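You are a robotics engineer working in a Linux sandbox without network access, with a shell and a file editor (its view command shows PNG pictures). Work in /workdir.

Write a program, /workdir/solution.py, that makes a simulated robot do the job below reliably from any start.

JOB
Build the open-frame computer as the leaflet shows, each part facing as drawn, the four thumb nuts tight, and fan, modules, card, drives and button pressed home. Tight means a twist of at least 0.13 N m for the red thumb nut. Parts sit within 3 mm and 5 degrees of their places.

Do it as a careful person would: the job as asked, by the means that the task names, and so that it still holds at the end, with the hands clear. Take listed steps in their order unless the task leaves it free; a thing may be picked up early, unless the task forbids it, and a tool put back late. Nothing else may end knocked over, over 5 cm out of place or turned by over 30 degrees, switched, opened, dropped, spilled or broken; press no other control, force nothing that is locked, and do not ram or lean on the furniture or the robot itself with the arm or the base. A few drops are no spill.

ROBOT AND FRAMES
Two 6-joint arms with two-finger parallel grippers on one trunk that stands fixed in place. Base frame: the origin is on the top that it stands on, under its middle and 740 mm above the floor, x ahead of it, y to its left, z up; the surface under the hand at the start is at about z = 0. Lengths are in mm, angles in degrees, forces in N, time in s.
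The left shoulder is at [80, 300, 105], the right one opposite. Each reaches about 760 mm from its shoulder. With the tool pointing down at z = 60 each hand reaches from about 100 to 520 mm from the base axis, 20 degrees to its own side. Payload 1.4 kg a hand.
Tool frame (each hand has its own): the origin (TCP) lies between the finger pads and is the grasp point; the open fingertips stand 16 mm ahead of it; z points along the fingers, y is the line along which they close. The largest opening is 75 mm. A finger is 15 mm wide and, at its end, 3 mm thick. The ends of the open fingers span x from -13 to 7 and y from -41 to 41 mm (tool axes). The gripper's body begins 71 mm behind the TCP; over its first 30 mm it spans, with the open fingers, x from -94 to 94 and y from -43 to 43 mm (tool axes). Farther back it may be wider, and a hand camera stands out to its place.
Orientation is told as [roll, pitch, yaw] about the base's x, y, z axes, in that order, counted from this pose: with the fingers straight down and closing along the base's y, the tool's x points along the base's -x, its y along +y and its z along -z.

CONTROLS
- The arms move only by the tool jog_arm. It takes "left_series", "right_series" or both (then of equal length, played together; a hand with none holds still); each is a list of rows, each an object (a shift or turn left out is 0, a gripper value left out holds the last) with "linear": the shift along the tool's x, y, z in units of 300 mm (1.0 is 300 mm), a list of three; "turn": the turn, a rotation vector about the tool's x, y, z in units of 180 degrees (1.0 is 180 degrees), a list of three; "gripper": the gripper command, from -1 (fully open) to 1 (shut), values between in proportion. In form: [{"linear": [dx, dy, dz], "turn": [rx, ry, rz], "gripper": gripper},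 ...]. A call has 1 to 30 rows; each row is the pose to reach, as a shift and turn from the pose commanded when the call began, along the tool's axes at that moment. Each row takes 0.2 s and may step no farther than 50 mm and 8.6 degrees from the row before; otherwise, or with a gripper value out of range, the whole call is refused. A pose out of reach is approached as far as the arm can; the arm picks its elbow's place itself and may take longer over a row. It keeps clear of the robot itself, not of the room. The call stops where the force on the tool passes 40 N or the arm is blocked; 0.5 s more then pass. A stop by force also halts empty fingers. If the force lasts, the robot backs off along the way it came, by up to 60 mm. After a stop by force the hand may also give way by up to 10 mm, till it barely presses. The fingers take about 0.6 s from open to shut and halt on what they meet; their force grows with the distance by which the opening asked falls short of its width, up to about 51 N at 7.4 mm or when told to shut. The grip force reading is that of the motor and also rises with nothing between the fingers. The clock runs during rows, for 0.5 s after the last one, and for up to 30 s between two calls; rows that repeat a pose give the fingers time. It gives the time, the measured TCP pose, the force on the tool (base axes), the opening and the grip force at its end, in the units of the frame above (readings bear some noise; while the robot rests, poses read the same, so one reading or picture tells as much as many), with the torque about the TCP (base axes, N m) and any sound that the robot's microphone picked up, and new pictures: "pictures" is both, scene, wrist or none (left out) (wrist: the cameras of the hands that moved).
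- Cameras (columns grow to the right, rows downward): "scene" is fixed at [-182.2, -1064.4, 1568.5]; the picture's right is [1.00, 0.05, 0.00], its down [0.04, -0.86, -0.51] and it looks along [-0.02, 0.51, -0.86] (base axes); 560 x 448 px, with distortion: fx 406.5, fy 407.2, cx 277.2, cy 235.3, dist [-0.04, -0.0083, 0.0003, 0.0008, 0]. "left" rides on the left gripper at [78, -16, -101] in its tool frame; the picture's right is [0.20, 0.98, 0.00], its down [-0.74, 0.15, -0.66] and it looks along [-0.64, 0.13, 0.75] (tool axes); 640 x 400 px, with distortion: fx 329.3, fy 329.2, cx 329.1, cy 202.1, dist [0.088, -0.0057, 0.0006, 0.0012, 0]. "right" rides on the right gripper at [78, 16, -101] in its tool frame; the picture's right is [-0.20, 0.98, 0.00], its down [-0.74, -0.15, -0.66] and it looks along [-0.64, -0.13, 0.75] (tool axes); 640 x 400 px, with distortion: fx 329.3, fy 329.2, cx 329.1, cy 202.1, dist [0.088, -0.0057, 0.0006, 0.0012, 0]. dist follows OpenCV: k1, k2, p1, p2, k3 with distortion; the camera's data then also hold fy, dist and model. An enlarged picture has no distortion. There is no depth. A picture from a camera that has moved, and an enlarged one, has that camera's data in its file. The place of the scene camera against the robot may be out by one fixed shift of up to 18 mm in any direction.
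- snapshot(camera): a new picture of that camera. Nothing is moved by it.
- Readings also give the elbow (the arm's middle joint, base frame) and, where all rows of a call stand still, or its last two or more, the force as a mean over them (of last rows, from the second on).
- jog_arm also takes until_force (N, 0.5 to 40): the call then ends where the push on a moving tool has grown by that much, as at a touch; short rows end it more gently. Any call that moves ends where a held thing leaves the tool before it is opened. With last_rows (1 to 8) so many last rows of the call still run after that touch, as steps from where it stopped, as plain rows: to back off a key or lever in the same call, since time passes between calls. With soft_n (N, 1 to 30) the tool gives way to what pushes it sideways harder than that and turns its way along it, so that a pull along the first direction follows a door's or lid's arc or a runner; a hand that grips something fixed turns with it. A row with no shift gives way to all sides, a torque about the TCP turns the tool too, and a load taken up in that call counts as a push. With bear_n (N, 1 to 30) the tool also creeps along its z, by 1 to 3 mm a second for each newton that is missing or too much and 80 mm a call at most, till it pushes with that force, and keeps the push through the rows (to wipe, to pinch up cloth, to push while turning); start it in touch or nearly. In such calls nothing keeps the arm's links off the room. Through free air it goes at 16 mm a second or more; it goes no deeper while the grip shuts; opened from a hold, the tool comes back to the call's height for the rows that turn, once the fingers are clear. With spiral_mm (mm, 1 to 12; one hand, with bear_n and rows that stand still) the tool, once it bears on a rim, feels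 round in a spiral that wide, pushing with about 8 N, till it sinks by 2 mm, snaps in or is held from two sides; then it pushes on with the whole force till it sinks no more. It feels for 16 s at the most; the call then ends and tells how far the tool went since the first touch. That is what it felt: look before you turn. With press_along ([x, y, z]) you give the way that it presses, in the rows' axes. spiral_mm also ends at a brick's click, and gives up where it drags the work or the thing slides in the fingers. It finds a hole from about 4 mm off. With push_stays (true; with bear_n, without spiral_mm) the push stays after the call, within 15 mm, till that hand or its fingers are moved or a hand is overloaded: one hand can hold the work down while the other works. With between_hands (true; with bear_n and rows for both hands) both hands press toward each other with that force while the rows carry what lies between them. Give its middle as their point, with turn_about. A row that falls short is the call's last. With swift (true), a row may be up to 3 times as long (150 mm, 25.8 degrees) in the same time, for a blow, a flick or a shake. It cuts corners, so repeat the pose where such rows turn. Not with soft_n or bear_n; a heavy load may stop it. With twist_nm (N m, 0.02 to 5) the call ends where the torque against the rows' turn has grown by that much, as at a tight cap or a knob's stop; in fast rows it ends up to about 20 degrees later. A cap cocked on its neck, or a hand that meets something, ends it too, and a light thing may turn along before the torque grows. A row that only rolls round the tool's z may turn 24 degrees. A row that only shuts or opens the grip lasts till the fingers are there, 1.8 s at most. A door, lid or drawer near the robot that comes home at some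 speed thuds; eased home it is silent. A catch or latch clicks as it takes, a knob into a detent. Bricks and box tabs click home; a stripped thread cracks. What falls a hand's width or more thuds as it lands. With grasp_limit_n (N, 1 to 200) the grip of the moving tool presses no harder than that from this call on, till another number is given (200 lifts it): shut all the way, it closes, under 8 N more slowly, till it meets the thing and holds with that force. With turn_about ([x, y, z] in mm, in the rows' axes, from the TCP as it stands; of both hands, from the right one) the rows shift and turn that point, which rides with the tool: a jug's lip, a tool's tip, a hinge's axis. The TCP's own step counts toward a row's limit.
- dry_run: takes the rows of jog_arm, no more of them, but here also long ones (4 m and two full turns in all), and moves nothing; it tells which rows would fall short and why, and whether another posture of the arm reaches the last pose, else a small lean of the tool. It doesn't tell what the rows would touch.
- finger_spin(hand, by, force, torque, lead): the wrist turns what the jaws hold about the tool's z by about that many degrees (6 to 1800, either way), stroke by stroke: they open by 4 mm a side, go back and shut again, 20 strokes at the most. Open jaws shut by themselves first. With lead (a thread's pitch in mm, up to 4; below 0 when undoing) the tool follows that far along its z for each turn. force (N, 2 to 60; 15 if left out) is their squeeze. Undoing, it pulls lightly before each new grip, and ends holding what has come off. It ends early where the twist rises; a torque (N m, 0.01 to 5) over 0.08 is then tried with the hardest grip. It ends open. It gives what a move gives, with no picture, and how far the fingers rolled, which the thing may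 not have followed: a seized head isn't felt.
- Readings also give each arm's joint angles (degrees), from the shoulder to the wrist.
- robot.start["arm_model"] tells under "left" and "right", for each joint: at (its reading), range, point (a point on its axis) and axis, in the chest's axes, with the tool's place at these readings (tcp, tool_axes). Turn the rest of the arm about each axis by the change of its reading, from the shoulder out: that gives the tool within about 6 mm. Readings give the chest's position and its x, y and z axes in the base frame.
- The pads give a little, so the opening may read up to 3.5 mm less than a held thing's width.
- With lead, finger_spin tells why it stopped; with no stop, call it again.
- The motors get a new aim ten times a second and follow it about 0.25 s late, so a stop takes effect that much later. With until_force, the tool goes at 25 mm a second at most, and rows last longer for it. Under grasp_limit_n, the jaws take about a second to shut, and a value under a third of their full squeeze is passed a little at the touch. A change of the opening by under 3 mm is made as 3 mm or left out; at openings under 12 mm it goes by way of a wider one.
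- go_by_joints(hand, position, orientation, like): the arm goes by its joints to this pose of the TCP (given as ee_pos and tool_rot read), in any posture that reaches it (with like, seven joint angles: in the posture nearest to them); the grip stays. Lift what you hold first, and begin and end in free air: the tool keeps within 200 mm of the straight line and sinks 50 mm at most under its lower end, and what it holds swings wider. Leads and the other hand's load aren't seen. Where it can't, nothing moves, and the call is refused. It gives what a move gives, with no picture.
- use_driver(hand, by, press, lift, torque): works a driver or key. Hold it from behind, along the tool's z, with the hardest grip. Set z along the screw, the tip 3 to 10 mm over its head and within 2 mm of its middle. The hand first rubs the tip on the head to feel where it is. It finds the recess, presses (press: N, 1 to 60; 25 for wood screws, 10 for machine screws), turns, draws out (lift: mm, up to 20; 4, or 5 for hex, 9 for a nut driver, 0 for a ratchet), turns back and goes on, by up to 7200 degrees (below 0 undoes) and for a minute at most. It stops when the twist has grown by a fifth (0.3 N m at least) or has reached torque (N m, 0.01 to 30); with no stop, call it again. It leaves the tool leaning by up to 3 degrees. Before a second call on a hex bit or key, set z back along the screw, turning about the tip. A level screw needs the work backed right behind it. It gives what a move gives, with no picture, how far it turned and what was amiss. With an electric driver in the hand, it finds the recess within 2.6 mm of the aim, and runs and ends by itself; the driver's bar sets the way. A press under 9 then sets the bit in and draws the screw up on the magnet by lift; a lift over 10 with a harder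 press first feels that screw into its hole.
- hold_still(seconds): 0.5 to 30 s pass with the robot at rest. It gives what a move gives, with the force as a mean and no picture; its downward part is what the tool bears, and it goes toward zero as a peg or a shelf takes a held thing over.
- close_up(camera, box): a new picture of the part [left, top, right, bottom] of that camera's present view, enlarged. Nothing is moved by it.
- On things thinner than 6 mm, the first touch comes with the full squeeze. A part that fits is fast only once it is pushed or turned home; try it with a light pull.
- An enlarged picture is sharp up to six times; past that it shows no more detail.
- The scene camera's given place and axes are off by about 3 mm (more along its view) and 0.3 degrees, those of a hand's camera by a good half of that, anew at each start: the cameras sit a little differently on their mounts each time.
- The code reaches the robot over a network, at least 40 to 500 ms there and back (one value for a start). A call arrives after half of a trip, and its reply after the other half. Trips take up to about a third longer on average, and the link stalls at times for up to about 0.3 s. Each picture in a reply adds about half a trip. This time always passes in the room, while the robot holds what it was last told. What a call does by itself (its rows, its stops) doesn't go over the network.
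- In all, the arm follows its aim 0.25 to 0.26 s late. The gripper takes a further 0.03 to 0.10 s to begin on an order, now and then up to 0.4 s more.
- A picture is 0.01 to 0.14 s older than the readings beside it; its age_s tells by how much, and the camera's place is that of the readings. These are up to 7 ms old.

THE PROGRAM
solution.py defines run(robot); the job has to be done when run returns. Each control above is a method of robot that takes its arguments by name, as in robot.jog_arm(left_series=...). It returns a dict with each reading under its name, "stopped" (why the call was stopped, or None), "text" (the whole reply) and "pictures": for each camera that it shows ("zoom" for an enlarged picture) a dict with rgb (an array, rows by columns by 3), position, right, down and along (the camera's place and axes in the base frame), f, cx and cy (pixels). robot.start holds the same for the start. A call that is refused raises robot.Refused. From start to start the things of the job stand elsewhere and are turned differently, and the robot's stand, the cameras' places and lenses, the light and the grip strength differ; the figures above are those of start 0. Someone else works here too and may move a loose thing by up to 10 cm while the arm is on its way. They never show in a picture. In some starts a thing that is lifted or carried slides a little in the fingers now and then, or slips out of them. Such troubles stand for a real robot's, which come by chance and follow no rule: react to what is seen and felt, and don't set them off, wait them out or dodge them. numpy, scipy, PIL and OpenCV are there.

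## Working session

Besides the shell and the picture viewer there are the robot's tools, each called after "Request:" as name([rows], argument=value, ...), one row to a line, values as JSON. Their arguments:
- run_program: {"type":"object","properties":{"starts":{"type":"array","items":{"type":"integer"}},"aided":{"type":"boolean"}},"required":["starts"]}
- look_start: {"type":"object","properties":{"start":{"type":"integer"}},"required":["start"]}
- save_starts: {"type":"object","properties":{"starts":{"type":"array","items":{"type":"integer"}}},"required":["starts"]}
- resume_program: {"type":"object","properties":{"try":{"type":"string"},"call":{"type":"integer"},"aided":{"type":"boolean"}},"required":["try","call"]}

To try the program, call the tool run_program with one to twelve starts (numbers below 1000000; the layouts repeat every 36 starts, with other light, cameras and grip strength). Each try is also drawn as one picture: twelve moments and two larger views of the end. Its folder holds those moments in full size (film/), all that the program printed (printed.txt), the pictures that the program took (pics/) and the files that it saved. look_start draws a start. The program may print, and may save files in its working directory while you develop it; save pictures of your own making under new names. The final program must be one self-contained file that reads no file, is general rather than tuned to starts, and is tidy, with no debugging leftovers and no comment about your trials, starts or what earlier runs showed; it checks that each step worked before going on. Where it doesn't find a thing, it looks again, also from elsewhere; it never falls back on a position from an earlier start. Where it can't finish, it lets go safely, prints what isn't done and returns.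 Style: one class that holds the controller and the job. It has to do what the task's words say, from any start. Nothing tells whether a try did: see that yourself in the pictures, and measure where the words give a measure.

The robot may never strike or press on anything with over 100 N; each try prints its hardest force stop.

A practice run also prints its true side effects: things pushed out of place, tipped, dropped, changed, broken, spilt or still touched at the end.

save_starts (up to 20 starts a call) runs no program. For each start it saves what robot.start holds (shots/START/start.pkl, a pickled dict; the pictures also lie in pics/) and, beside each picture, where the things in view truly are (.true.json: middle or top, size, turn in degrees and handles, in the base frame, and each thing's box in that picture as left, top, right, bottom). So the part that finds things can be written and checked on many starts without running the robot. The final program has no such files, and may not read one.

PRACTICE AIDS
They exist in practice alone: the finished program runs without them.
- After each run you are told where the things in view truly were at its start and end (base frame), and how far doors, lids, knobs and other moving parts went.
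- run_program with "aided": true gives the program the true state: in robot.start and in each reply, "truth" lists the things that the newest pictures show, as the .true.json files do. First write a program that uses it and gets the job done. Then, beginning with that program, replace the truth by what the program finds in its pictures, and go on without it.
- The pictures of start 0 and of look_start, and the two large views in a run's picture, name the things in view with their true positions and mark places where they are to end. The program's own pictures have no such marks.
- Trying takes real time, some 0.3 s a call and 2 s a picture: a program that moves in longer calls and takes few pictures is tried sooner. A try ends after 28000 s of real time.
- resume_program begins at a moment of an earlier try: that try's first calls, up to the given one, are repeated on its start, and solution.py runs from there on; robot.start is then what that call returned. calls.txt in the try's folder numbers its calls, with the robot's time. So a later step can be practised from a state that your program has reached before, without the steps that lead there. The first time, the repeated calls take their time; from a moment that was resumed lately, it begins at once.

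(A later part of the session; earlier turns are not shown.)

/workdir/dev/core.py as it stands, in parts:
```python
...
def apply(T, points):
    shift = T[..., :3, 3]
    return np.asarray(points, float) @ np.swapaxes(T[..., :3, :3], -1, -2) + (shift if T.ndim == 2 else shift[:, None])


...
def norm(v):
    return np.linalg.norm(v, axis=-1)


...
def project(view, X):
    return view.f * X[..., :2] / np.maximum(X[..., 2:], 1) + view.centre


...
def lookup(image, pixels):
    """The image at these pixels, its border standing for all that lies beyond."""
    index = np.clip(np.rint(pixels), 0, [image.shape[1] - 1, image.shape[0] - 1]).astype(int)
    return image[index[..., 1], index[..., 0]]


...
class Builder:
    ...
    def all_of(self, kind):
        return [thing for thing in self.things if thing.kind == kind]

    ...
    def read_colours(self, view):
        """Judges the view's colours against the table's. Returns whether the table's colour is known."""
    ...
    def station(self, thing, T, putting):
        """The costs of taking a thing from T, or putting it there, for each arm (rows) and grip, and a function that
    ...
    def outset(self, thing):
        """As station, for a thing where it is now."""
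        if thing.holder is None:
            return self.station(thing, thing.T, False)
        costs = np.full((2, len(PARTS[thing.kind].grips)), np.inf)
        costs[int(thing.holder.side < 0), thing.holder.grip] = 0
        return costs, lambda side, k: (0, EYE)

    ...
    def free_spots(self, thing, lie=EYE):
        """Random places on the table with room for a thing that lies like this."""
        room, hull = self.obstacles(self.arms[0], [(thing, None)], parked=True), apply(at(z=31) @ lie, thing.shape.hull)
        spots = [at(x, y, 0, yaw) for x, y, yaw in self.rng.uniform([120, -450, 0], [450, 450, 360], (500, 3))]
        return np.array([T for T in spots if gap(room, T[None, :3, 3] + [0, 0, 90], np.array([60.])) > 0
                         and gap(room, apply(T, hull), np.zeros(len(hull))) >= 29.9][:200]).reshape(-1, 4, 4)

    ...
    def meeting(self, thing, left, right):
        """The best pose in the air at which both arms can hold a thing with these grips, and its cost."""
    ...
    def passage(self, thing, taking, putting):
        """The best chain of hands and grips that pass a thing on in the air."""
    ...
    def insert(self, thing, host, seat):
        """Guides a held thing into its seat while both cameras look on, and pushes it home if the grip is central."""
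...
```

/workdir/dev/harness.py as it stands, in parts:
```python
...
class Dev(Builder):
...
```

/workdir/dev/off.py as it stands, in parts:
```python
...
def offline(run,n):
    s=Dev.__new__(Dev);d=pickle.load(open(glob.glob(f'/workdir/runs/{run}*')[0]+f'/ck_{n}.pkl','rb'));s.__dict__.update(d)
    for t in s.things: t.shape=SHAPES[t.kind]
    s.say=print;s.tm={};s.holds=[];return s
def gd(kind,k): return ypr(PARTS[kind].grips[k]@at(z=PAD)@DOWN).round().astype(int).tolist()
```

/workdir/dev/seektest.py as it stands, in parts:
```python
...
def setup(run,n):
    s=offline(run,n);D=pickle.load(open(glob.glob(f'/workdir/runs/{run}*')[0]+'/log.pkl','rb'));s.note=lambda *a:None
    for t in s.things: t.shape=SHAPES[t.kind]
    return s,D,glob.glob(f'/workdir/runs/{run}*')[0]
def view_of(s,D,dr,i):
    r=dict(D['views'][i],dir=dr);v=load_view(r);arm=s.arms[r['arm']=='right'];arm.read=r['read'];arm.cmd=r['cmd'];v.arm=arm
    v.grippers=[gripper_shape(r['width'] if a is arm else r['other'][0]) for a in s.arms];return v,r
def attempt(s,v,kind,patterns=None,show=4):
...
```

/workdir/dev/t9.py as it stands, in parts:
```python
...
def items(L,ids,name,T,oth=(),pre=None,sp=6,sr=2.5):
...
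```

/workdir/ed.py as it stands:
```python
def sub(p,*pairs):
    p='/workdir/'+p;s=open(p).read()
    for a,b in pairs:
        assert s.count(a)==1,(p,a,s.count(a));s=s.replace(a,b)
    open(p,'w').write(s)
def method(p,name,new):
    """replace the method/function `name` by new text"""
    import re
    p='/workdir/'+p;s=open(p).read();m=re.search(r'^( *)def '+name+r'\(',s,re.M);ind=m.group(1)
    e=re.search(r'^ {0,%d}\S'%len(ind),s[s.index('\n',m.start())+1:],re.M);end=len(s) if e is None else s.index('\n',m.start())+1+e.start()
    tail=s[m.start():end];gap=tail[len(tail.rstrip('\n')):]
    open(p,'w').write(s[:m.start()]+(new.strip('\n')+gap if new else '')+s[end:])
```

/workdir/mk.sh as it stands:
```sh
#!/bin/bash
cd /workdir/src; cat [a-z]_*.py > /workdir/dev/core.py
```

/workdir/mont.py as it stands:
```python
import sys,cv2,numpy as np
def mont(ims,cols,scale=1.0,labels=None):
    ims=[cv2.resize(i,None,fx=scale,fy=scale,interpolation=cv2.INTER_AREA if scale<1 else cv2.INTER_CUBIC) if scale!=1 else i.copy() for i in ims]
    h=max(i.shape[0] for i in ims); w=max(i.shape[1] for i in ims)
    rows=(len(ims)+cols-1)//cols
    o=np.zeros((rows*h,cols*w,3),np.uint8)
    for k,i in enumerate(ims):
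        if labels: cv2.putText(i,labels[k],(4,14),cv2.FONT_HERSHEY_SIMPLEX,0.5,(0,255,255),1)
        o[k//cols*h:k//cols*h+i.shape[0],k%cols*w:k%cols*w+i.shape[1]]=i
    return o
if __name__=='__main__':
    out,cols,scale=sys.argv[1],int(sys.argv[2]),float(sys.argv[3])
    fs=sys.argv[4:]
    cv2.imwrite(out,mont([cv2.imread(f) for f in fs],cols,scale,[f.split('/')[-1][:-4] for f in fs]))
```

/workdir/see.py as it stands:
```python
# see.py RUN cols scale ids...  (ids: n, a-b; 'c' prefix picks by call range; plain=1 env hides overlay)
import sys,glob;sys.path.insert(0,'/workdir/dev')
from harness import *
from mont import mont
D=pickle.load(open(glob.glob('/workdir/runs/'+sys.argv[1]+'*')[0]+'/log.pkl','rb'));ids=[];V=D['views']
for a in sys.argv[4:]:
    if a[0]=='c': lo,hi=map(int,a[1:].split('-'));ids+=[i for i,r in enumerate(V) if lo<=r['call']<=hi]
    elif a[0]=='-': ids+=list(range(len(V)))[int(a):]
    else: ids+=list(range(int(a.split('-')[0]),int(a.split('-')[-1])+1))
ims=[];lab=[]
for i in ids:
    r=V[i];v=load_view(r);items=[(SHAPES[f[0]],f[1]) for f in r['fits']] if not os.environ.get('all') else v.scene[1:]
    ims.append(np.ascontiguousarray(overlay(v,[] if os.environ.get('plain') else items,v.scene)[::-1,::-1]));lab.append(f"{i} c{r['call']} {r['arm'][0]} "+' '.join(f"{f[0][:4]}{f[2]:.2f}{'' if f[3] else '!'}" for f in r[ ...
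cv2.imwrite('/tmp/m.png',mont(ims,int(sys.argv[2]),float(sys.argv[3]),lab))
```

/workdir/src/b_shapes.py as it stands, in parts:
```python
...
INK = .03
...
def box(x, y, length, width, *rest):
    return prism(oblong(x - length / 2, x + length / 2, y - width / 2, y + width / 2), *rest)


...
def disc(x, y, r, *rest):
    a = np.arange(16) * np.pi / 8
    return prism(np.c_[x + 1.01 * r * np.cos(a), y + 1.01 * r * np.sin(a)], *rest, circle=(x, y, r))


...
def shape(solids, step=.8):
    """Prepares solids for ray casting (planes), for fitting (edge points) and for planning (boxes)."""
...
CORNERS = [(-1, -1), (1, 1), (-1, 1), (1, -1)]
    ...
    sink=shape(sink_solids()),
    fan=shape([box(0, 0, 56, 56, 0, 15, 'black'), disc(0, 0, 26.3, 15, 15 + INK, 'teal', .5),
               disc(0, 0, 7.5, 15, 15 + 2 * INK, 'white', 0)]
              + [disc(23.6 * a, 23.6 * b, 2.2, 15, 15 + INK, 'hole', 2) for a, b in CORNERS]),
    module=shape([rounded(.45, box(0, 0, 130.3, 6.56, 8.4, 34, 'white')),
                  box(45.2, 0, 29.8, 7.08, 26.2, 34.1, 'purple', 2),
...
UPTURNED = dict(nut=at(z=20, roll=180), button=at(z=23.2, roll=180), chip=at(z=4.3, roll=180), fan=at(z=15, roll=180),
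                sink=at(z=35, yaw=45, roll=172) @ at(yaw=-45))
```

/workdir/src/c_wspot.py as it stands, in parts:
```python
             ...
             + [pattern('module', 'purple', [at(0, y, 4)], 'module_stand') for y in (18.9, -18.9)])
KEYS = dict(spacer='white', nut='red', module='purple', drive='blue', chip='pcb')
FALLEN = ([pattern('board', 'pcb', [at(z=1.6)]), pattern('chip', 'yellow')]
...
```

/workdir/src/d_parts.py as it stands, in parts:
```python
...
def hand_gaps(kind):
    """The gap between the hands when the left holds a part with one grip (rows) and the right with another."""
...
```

Request:
resume_program(try="052_start126", call=148, aided=true)

```text
start 126: the program ran to its end; ended at 515 s after 191 calls; force stops 0; side effects: none; picture: runs/055_start126/film.png
truly, at the start (base frame, mm): open frame middle [310.0, -45.0, 23.0], turned -92.0 degrees; green motherboard middle [286.0, 256.0, 36.0], turned -88.0 degrees; white spacer middle [469.0, -325.0, 8.0], turned 53.0 degrees; white spacer middle [374.0, -461.0, 8.0], turned 85.0 degrees; cpu chip middle [388.0, -273.0, 16.0], turned -54.0 degrees; red thumb nut middle [429.0, -445.0, 10.0], turned -129.0 degrees; red thumb nut middle [536.0, -320.0, 10.0], turned 28.0 degrees; heat sink fan middle [549.0, 385.0, 8.0], turned 19.0 degrees; ram module middle [444.0, 238.0, 21.0], turned -87.0 degrees; ram module middle [482.0, 240.0, 21.0], turned -87.0 degrees; graphics card middle [341.0, -525.0, 42.0], turned -94.0 degrees; solid-state drive middle [312.0, 421.0, 54.0], turned -108.0 degrees; solid-state drive middle [324.0, 459.0, 54.0], turned -108.0 degrees; chip stand middle [388.0, -273.0, 7.0], turned -54.0 degrees; module stand middle [463.0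, 239.0, 5.0], turned -87.0 degrees; drive stand middle [318.0, 440.0, 11.0], turned -108.0 degrees
truly, at the end (base frame, mm): open frame middle [310.0, -45.0, 23.0], turned -92.0 degrees; green motherboard middle [286.0, 256.0, 36.0], turned -88.0 degrees; white spacer middle [469.0, -325.0, 8.0], turned 53.0 degrees; white spacer middle [374.0, -461.0, 8.0], turned 85.0 degrees; white spacer middle [272.0, -244.0, 8.0], turned -79.0 degrees; white spacer middle [267.0, -368.0, 8.0], turned 178.0 degrees; cpu chip middle [388.0, -273.0, 16.0], turned -54.0 degrees; heat sink middle [294.0, -313.0, 17.0], turned 73.0 degrees; red thumb nut middle [149.0, -586.0, 10.0], turned -107.0 degrees; red thumb nut middle [197.0, -429.0, 10.0], turned 74.0 degrees; red thumb nut middle [536.0, -320.0, 10.0], turned 28.0 degrees; heat sink fan middle [222.0, -288.0, 8.0], turned -135.0 degrees; ram module middle [444.0, 238.0, 21.0], turned -87.0 degrees; ram module middle [482.0, 240.0, 21.0], turned -87.0 degrees; graphics card middle [341.0, -525.0, 42.0], turned -94.0 degrees; solid-state drive middle [312.0, 421.0, 54.0], turned -108.0 degrees
```

```bash
cd /workdir && cut -c1-260 runs/055_start126/log.txt
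```

```text
[148 189s 4r] WAY fan [ 530.  396. -160.] 15.6 [('left', 120, [0, 0, 10, 180, -15, 0]), ('right', 309, [0, 0, 5, 90, 0, -180])] 
[161 210s 12r]     poised [ 0.6  0.  -0.1 -0.   0.   0. ] w 72.0 v3
[162 212s 13r]     shut [ 0.5 -0.2 -0.  -0.   0.   0.1] w 54.8 v3
[181 243s 29r]     poised [ 0.  -0.5  0.5 -0.5 -0.5 -0.1] w 72.0 v9
[182 245s 30r]     shut [-0.5  0.2  0.8 -0.5 -0.5 -0.1] w 54.8 v9
[197 275s 42r] UPTURNED fan [ 209. -279.   17.   46.   -0. -180.] v12
[209 292s 51r] CHECKPOINT upturned fan
[209 292s 52r] WAY sink [ 97. -87. 106.] 15.4 [('left', 45, [0, 0, 23, -90, 0, 0]), ('right', 105, [0, 0, 13, 0, 10, -180])] 
[225 322s 62r]     poised [-0.8  0.3  0.4 -0.3 -0.1 -0.2] w 71.0 v20
[226 325s 63r]     shut [ 0.   0.6  0.4 -0.3 -0.2 -0.2] w 55.4 v20
[246 357s 79r]     poised [-0.2 -0.5 -0.6  0.2  0.6  0.3] w 72.5 v26
[247 358s 80r]     shut [ 0.   0.2 -0.4  0.2  0.6  0.2] w 55.4 v26
[263 391s 92r] UPTURNED sink [ 282. -304.   36.   73.    6.  175.] v29
[275 409s 100r] CHECKPOINT upturned sink
[275 409s 106r] WAY button [  86. -415. -172.] 26.9 [('right', 113, [0, 0, 24, 120, 30, 0]), ('left', 416, [0, 0, 2, 90, 40, -180])] 
[286 430s 112r]     poised [-0.   0.2 -0.8 -0.4  0.8 -0.1] w 42.4 v37
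[287 431s 112r]     shut [-0.2  0.4 -0.8 -0.3  0.7 -0.2] w 25.0 v37
[311 469s 130r]     poised [-1.3  0.4 -0.4  0.2  0.2  0.1] w 35.9 v43
[312 470s 130r]     shut [-1.   1.7 -0.1  0.1  0.3  0.1] w 19.3 v43
[327 499s 142r] UPTURNED button [ 213. -280.   38.   12.    0.  178.] v46
[339 514s 149r] CHECKPOINT upturned button
[339 514s 155r] WAY nut [ 421. -439.  -37.] inf [] 
Traceback (most recent call last):
  File "/workdir/dev/droptest.py", line 74, in flips
    try: upturn(b,kind,lie)
         ~~~~~~^^^^^^^^^^^^
  File "/workdir/dev/droptest.py", line 57, in upturn
    way=b.passage(thing,b.outset(thing),b.station(thing,spots[attempt]@lie,False));b.note('way',way,thing);b.holds=way.holds
                                                                                                                   ^^^^^^^^^
AttributeError: 'types.SimpleNamespace' object has no attribute 'holds'
[339 514s 155r] times {'go_by_joints': 8, 'dry_run': 3, 'jog_arm': 80, 'snapshot': 6, 'close_up': 19, 'route': 2, 'fit': 14}
```

```bash
cd /workdir && plain=1 python see.py 055_start126 3 .8 12 14 16 29 31 33 46 48 50
```

```text
(no output)
```

View /tmp/m.png

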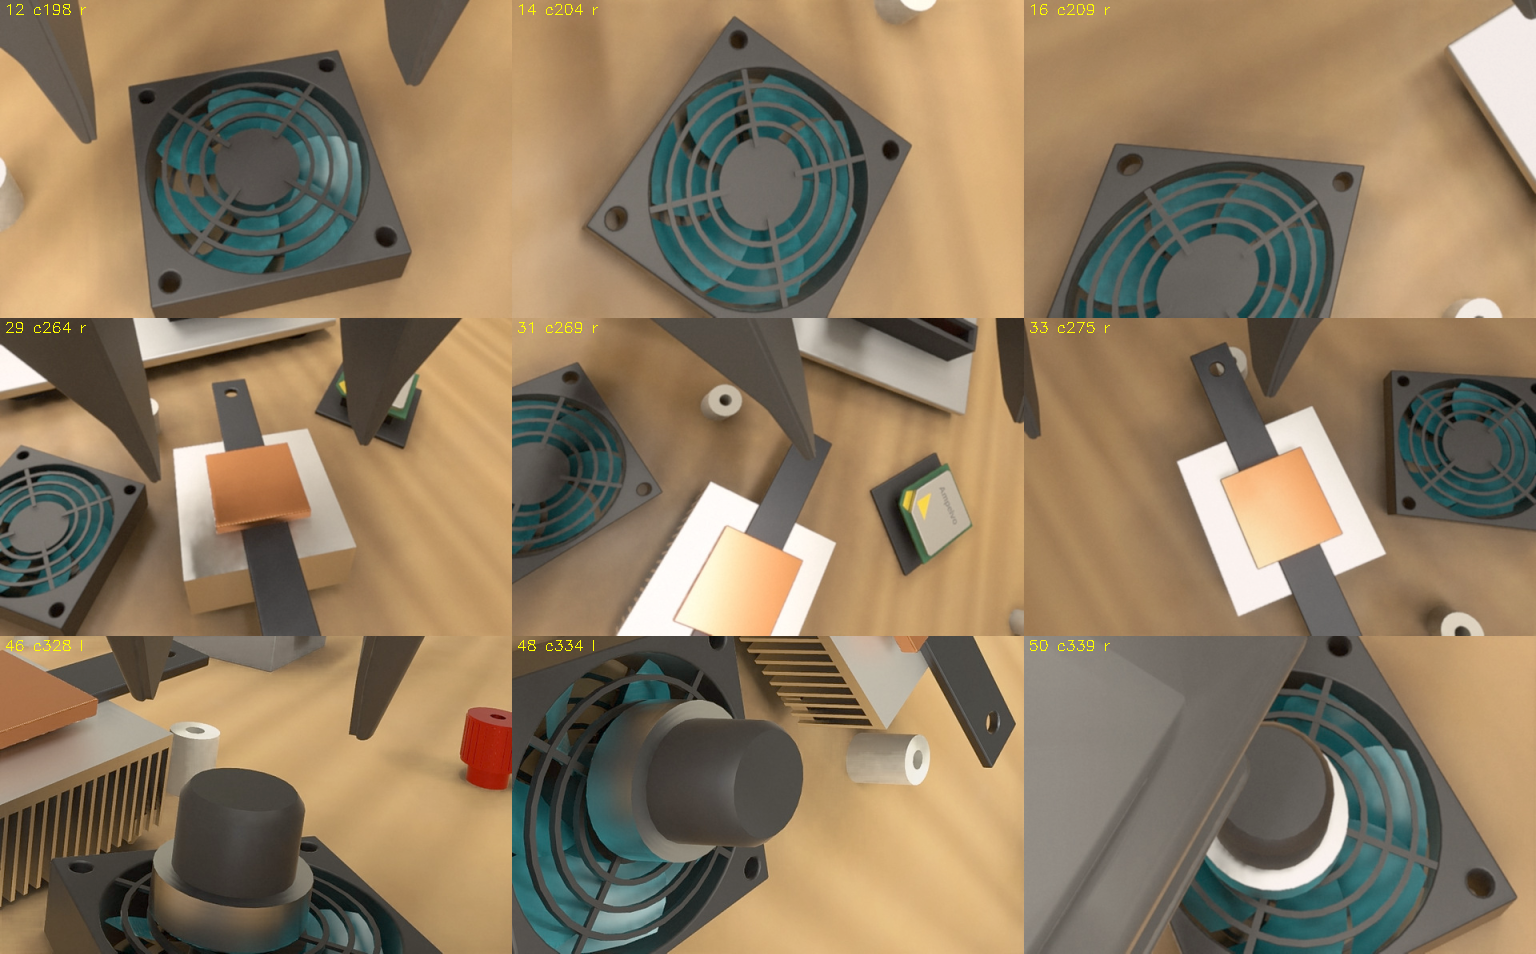

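```bash
cd /workdir && cat > /tmp/e3.py <<'EOF'
from ed import *
sub('src/b_shapes.py',("""    fan=shape([box(0, 0, 56, 56, 0, 15, 'black'), disc(0, 0, 26.3, 15, 15 + INK, 'teal', .5),
               disc(0, 0, 7.5, 15, 15 + 2 * INK, 'white', 0)]
              + [disc(23.6 * a, 23.6 * b, 2.2, 15, 15 + INK, 'hole', 2) for a, b in CORNERS]),
""","""    fan=shape([box(0, 0, 56, 56, 0, 15, 'black'), disc(0, 0, 26.3, -INK, 15 + INK, 'teal', .5),
               disc(0, 0, 7.5, 15, 15 + 2 * INK, 'white', 0), disc(0, 0, 10, -2 * INK, 0, 'hole', 0)]
              + [disc(23.6 * a, 23.6 * b, 2.2, -INK, 15 + INK, 'hole', 2) for a, b in CORNERS]),
"""))
EOF
cat dev/off.py; cat > /tmp/t2.py <<'EOF'
import sys;sys.path.insert(0,'/workdir/dev')
from off import *
s=offline('055_start126',339)
for kind in ('nut','button'):
  for thing in s.all_of(kind)[:2]:
    spots=s.free_spots(thing);spots=spots[np.argsort(norm(np.c_[spots[:,0,3]-300,np.abs(spots[:,1,3])-200]))]
    a,b=s.outset(thing),s.station(thing,spots[0]@UPTURNED[kind],False)
    cnt=Counter();m=s.meeting;L=[]
    def meet(*x): cnt['m']+=1;r=Dev.meeting(s,*x);L.append(round(r[1],1));return r
    s.meeting=meet
    A=(a[0],lambda *h:(cnt.update(['a']),a[1](*h))[1]);B=(b[0],lambda *h:(cnt.update(['b']),b[1](*h))[1])
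    t=time.time();w=s.passage(thing,A,B);print(kind,w.cost,cnt,L[:20],time.time()-t,a[0].min(1),b[0].min(1))
EOF
python /tmp/t2.py
```

```text
import sys;sys.path.insert(0,'/workdir/dev')
from harness import *
import glob
def offline(run,n):
    s=Dev.__new__(Dev);d=pickle.load(open(glob.glob(f'/workdir/runs/{run}*')[0]+f'/ck_{n}.pkl','rb'));s.__dict__.update(d)
    for t in s.things: t.shape=SHAPES[t.kind]
    s.say=print;s.tm={};s.holds=[];return s
def gd(kind,k): return ypr(PARTS[kind].grips[k]@at(z=PAD)@DOWN).round().astype(int).tolist()
nut inf Counter({'a': 6, 'b': 2}) [] 8.02286171913147 [ inf 0.13] [1.42 0.07]
nut 23.08161722177077 Counter({'b': 8, 'a': 7, 'm': 3}) [np.float64(2.0), np.float64(1.8), np.float64(1.2)] 0.27524304389953613 [ inf 0.32] [1.64 0.07]
```

```bash
cd /workdir && python /tmp/e3.py && ./mk.sh && cat > /tmp/t2.py <<'EOF'
import sys;sys.path.insert(0,'/workdir/dev')
from off import *
s=offline('055_start126',339)
thing=s.all_of('nut')[0]
spots=s.free_spots(thing);spots=spots[np.argsort(norm(np.c_[spots[:,0,3]-300,np.abs(spots[:,1,3])-200]))]
a,b=s.outset(thing),s.station(thing,spots[0]@UPTURNED['nut'],False)
def pr(n,f):
    def g(*h): r=f(*h);print(n,h,gd('nut',h[1]),r[0]);return r
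    return g
w=s.passage(thing,(a[0],pr('a',a[1])),(b[0],pr('b',b[1])));print(w)
g=hand_gaps('nut');print((g>2).any(1).sum(),(g>2).any(0).sum(),np.isfinite(a[0]).sum(1),np.isfinite(b[0]).sum(1),np.isnan(a[0]).sum(),np.isnan(b[0]).sum())
print([gd('nut',k) for k in np.flatnonzero(np.isfinite(a[0][1]))][::4])
EOF
python /tmp/t2.py 2>&1 | grep -v Gimbal | cut -c1-1500
```

```text
a (np.int64(1), np.int64(44)) [0, 0, 15, 45, -10, 0] 0.3678673956148102
a (np.int64(1), np.int64(5)) [0, 0, 15, 0, -10, 0] 0.06637861242628224
a (np.int64(1), np.int64(43)) [0, 0, 15, 45, -20, 0] 0.3649544512879172
a (np.int64(1), np.int64(4)) [0, 0, 15, 0, -20, 0] 0.06739164697224759
b (np.int64(0), np.int64(416)) [0, 0, 2, 90, 40, -180] inf
a (np.int64(1), np.int64(42)) [0, 0, 16, 45, -30, 0] 0.3620343286339279
a (np.int64(1), np.int64(56)) [0, 0, 15, 60, -20, 0] 0.32130794770206017
b (np.int64(0), np.int64(407)) [0, 0, 2, 135, 40, 180] inf
namespace(cost=inf)
434 434 [  0 146] [ 2 50] 0 0
[[0, 0, 18, 0, -60, 0], [0, 0, 15, 0, -20, 0], [0, 0, 17, 15, -50, 0], [0, 0, 15, 15, -10, 0], [0, 0, 16, 30, -40, 0], [0, 0, 14, 30, 0, 0], [0, 0, 16, 45, -30, 0], [0, 0, 18, 60, -60, 0], [0, 0, 15, 60, -20, 0], [0, 0, 17, 75, -50, 0], [0, 0, 15, 75, -10, 0], [0, 0, 17, 90, -50, 0], [0, 0, 15, 90, -10, 0], [0, 0, 17, 105, -50, 0], [0, 0, 15, 105, -10, 0], [0, 0, 16, 105, 30, 0], [0, 0, 15, 120, -10, 0], [0, 0, 15, 120, 30, 0], [0, 0, 14, 135, 0, 0], [0, 0, 16, 135, 40, 0], [0, 0, 15, -105, 20, 0], [0, 0, 18, -105, 60, 0], [0, 0, 15, -90, 10, 0], [0, 0, 17, -90, 50, 0], [0, 0, 15, -75, -20, 0], [0, 0, 15, -75, 20, 0], [0, 0, 18, -60, -60, 0], [0, 0, 15, -60, -20, 0], [0, 0, 15, -60, 20, 0], [0, 0, 16, -45, -30, 0], [0, 0, 15, -45, 10, 0], [0, 0, 16, -30, -30, 0], [0, 0, 18, -15, -60, 0], [0, 0, 15, -15, -20, 0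], [-1, 0, 13, 0, -75, 0], [-3, 0, 13, 0, -55, 0], [-4, 0, 13, 0, -35, 0]]
```

```bash
cd /workdir && sed -i "s/chip='pcb')/chip='pcb', fan='hole')/" src/c_wspot.py && ./mk.sh && cat > /tmp/t3.py <<'EOF'
import sys,warnings;sys.path.insert(0,'/workdir/dev');warnings.simplefilter('ignore')
from seektest import *
for n,kind,ids in ((209,'fan',(13,15)),(275,'sink',(30,32)),(275,'fan',(27,28,30,32)),(339,'button',(47,49)),(339,'sink',(44,45,47,49))):
    s,D,dr=setup('055_start126',n)
    for i in ids:
        if D['views'][i]['f']>400: continue
        v,r=view_of(s,D,dr,i);out,log,t=attempt(s,v,kind,show=5);print(kind,i,out,round(t,1));[print('      ',l) for l in log]
EOF
python /tmp/t3.py
```

```text
fan 13 [array([ 209.7, -278.6,   15. ,  136.4,   -0. ,  180. ])] 6.4
       (0.47, 0.78, '-', [209, -281, 15, 141, 0, 180])
       (0.46, 0.75, '-', [207, -278, 15, -137, 0, 180])
       (0.46, 0.75, '-', [208, -278, 15, -139, 0, -180])
       (0.0, 0.87, 'R', [303, -136, 19, 94, 11, 58])
       (0.0, 0.83, 'R', [316, -129, 15, 40, -27, 173])
fan 15 [array([ 209.2, -278.8,    0. ,   46. ,   -0. ,   -0. ])] 3.4
       (0.36, 0.67, '-', [207, -278, 0, 46, 0, 0])
       (0.35, 0.66, '-', [209, -278, 0, -134, 0, 0])
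       (0.35, 0.65, '-', [208, -280, 15, 137, 0, 180])
       (0.0, 0.89, 'R', [307, -173, 81, -95, -15, -180])
       (0.0, 0.87, 'R', [328, -145, 35, 19, 5, 173])
sink 30 [] 5.1
       (0.0, 0.86, 'R', [350, -193, 41, 177, -5, 5])
       (0.0, 0.86, 'R', [357, -173, 30, 6, -6, 99])
       (0.0, 0.86, 'R', [375, -91, 37, -100, 2, 89])
       (0.0, 0.85, 'R', [347, -177, 43, 13, 3, 9])
       (0.0, 0.84, 'R', [400, -69, -3, 64, 1, -12])
sink 32 [] 3.7
       (0.0, 0.91, '-', [50, -349, 28, 35, 0, 90])
       (0.0, 0.87, '-', [54, -355, 28, 42, 0, 90])
       (0.0, 0.82, 'R', [406, -579, 23, 100, 7, -14])
       (0.0, 0.82, 'R', [69, -334, 24, 23, -20, 87])
       (0.0, 0.81, 'R', [433, -580, -1, 135, -29, -17])
fan 30 [] 4.4
       (0.0, 0.9, 'R', [312, -169, 63, -7, -10, 171])
       (0.0, 0.9, 'R', [309, -179, 75, -10, -11, 165])
       (0.0, 0.9, 'R', [313, -168, 62, -7, -7, 169])
       (0.0, 0.87, 'R', [306, -193, 55, 150, -10, 87])
       (0.0, 0.87, 'R', [305, -193, 55, 151, -12, 89])
fan 32 [] 3.9
       (0.0, 0.89, 'R', [383, -523, 50, 112, -33, 113])
       (0.0, 0.89, 'R', [410, -595, 15, -157, 27, 165])
       (0.0, 0.89, 'R', [420, -607, 11, 124, -9, 159])
       (0.0, 0.88, 'R', [401, -541, 26, -34, 12, 93])
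       (0.0, 0.88, 'R', [409, -575, 38, 125, -18, 164])
button 47 [] 2.4
       (0.0, 0.95, 'R', [266, -419, 63, 162, 0, 180])
       (0.0, 0.94, 'R', [276, -421, 56, -5, 90, 0])
       (0.0, 0.94, 'R', [290, -430, 60, 25, 0, 180])
       (0.0, 0.93, 'R', [274, -407, 68, -101, 0, -180])
       (0.0, 0.92, 'R', [397, -637, 34, -47, 90, 0])
button 49 [array([ 213.9, -277.5,   43. ,  129.7,   10.5, -174.7])] 1.5
       (0.48, 0.78, 'R', [216, -283, 20, 129, 0, 180])
       (0.0, 0.74, 'R', [339, -270, 30, -11, 90, 0])
       (0.0, 0.72, 'R', [349, -275, 20, 35, 90, 0])
       (0.0, 0.7, 'R', [207, -288, 66, -118, 0, -180])
       (0.0, 0.68, 'R', [365, -288, 11, 35, 90, 0])
sink 47 [array([ 281.3, -305.7,   34.8,   73.7,    5.5,  174.3])] 4.3
       (0.32, 0.66, '-', [281, -305, 35, 71, 6, 174])
       (0.0, 0.93, 'R', [331, -505, 41, 170, -5, 120])
       (0.0, 0.93, 'R', [327, -528, 30, 159, 1, 99])
       (0.0, 0.92, 'R', [341, -524, 13, 162, -10, 35])
       (0.0, 0.92, 'R', [451, -557, 59, -31, 3, 18])
sink 49 [] 4.3
       (0.0, 0.63, 'R', [238, -299, 15, -68, -12, 61])
       (0.0, 0.62, 'R', [395, -254, -2, -124, 4, -4])
       (0.0, 0.61, '-', [390, -252, 0, -119, 0, 0])
       (0.0, 0.61, 'R', [403, -266, 0, 13, -8, -19])
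       (0.0, 0.6, 'R', [393, -257, 4, 22, 4, -12])
```

```bash
cd /workdir && cat > /tmp/t4.py <<'EOF'
import sys,warnings;sys.path.insert(0,'/workdir/dev');warnings.simplefilter('ignore')
from seektest import *
s,D,dr=setup('055_start126',275);W=at(281.3,-305.7,34.8,73.7,5.5,174.3);F=at(209.7,-278.6,15,136.4,0,180)
P=dict(cu=(W,[(a,b,0) for a in(-10,0,10) for b in (-10,0,10)]),blk=(W,[(a,b,5) for a in(-22,0,22) for b in (-22,22)]),br=(W,[(a,0,3.8) for a in(-45,-35,35,45)]),hub=(F,[(a,b,0) for a in(-3,0,3) for b in (-3,0,3)]),rim=(F,[(a*26,b*18,0) for a,b in CORNERS]+[(a*18,b*26,0) for a,b in CORNERS]),teal=(F,[(18*np.cos(a),18*np.sin(a),0) for a in range(20)]))
for i,r in enumerate(D['views']):
    if r['f']>400 or i<13: continue
    v,r=view_of(s,D,dr,i);s.read_colours(v)
    tones=np.log(cv2.GaussianBlur(v.rgb.astype(np.float32),(0,0),.6)+10)@OPPONENT.T-np.median(v.arm.woods,0)
    o=[]
    for k,(T,p) in P.items():
        X=apply(inv(r['camera'])@T,p);u=project(v,X);ok=lookup(v.open,u)&(X[:,2]>20)
        if ok.sum()>2 and (i>=29 or T is F): o.append(f"{k} {np.median(lookup(tones,u)[ok],0).round(2)}")
    print(i,*o)
EOF
python /tmp/t4.py; plain=1 python see.py 055_start126 2 .9 15 30 32 49
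```

```text
13 hub [-0.54 -0.27 -0.54] rim [-0.66 -0.24 -0.53] teal [-0.71 -0.49 -0.71]
15 hub [-0.4  -0.27 -0.54] rim [-0.43 -0.26 -0.54] teal [-0.54 -0.49 -0.71]
17
23
30 cu [0.45 0.1  0.04] blk [ 0.77 -0.27 -0.58] hub [-0.68 -0.26 -0.52] rim [-0.48 -0.25 -0.53] teal [-0.99 -0.64 -0.79]
32 cu [ 0.57 -0.06 -0.13] blk [ 0.8  -0.27 -0.6 ] br [-0.32 -0.29 -0.62] hub [-0.47 -0.26 -0.54] rim [-0.45 -0.26 -0.53] teal [-0.65 -0.75 -0.87]
34
40
47 cu [-0.41  0.31  0.33] blk [ 0.12 -0.16 -0.39] br [-0.92 -0.25 -0.51] hub [-0.82 -0.44 -0.6 ] rim [-0.99 -0.12 -0.31] teal [-1.04 -0.41 -0.63]
49 cu [-0.37  0.29  0.27] blk [ 0.24 -0.26 -0.52] hub [-0.72 -0.27 -0.53] rim [-1.04 -0.04 -0.32] teal [-0.84 -0.65 -0.8 ]
```

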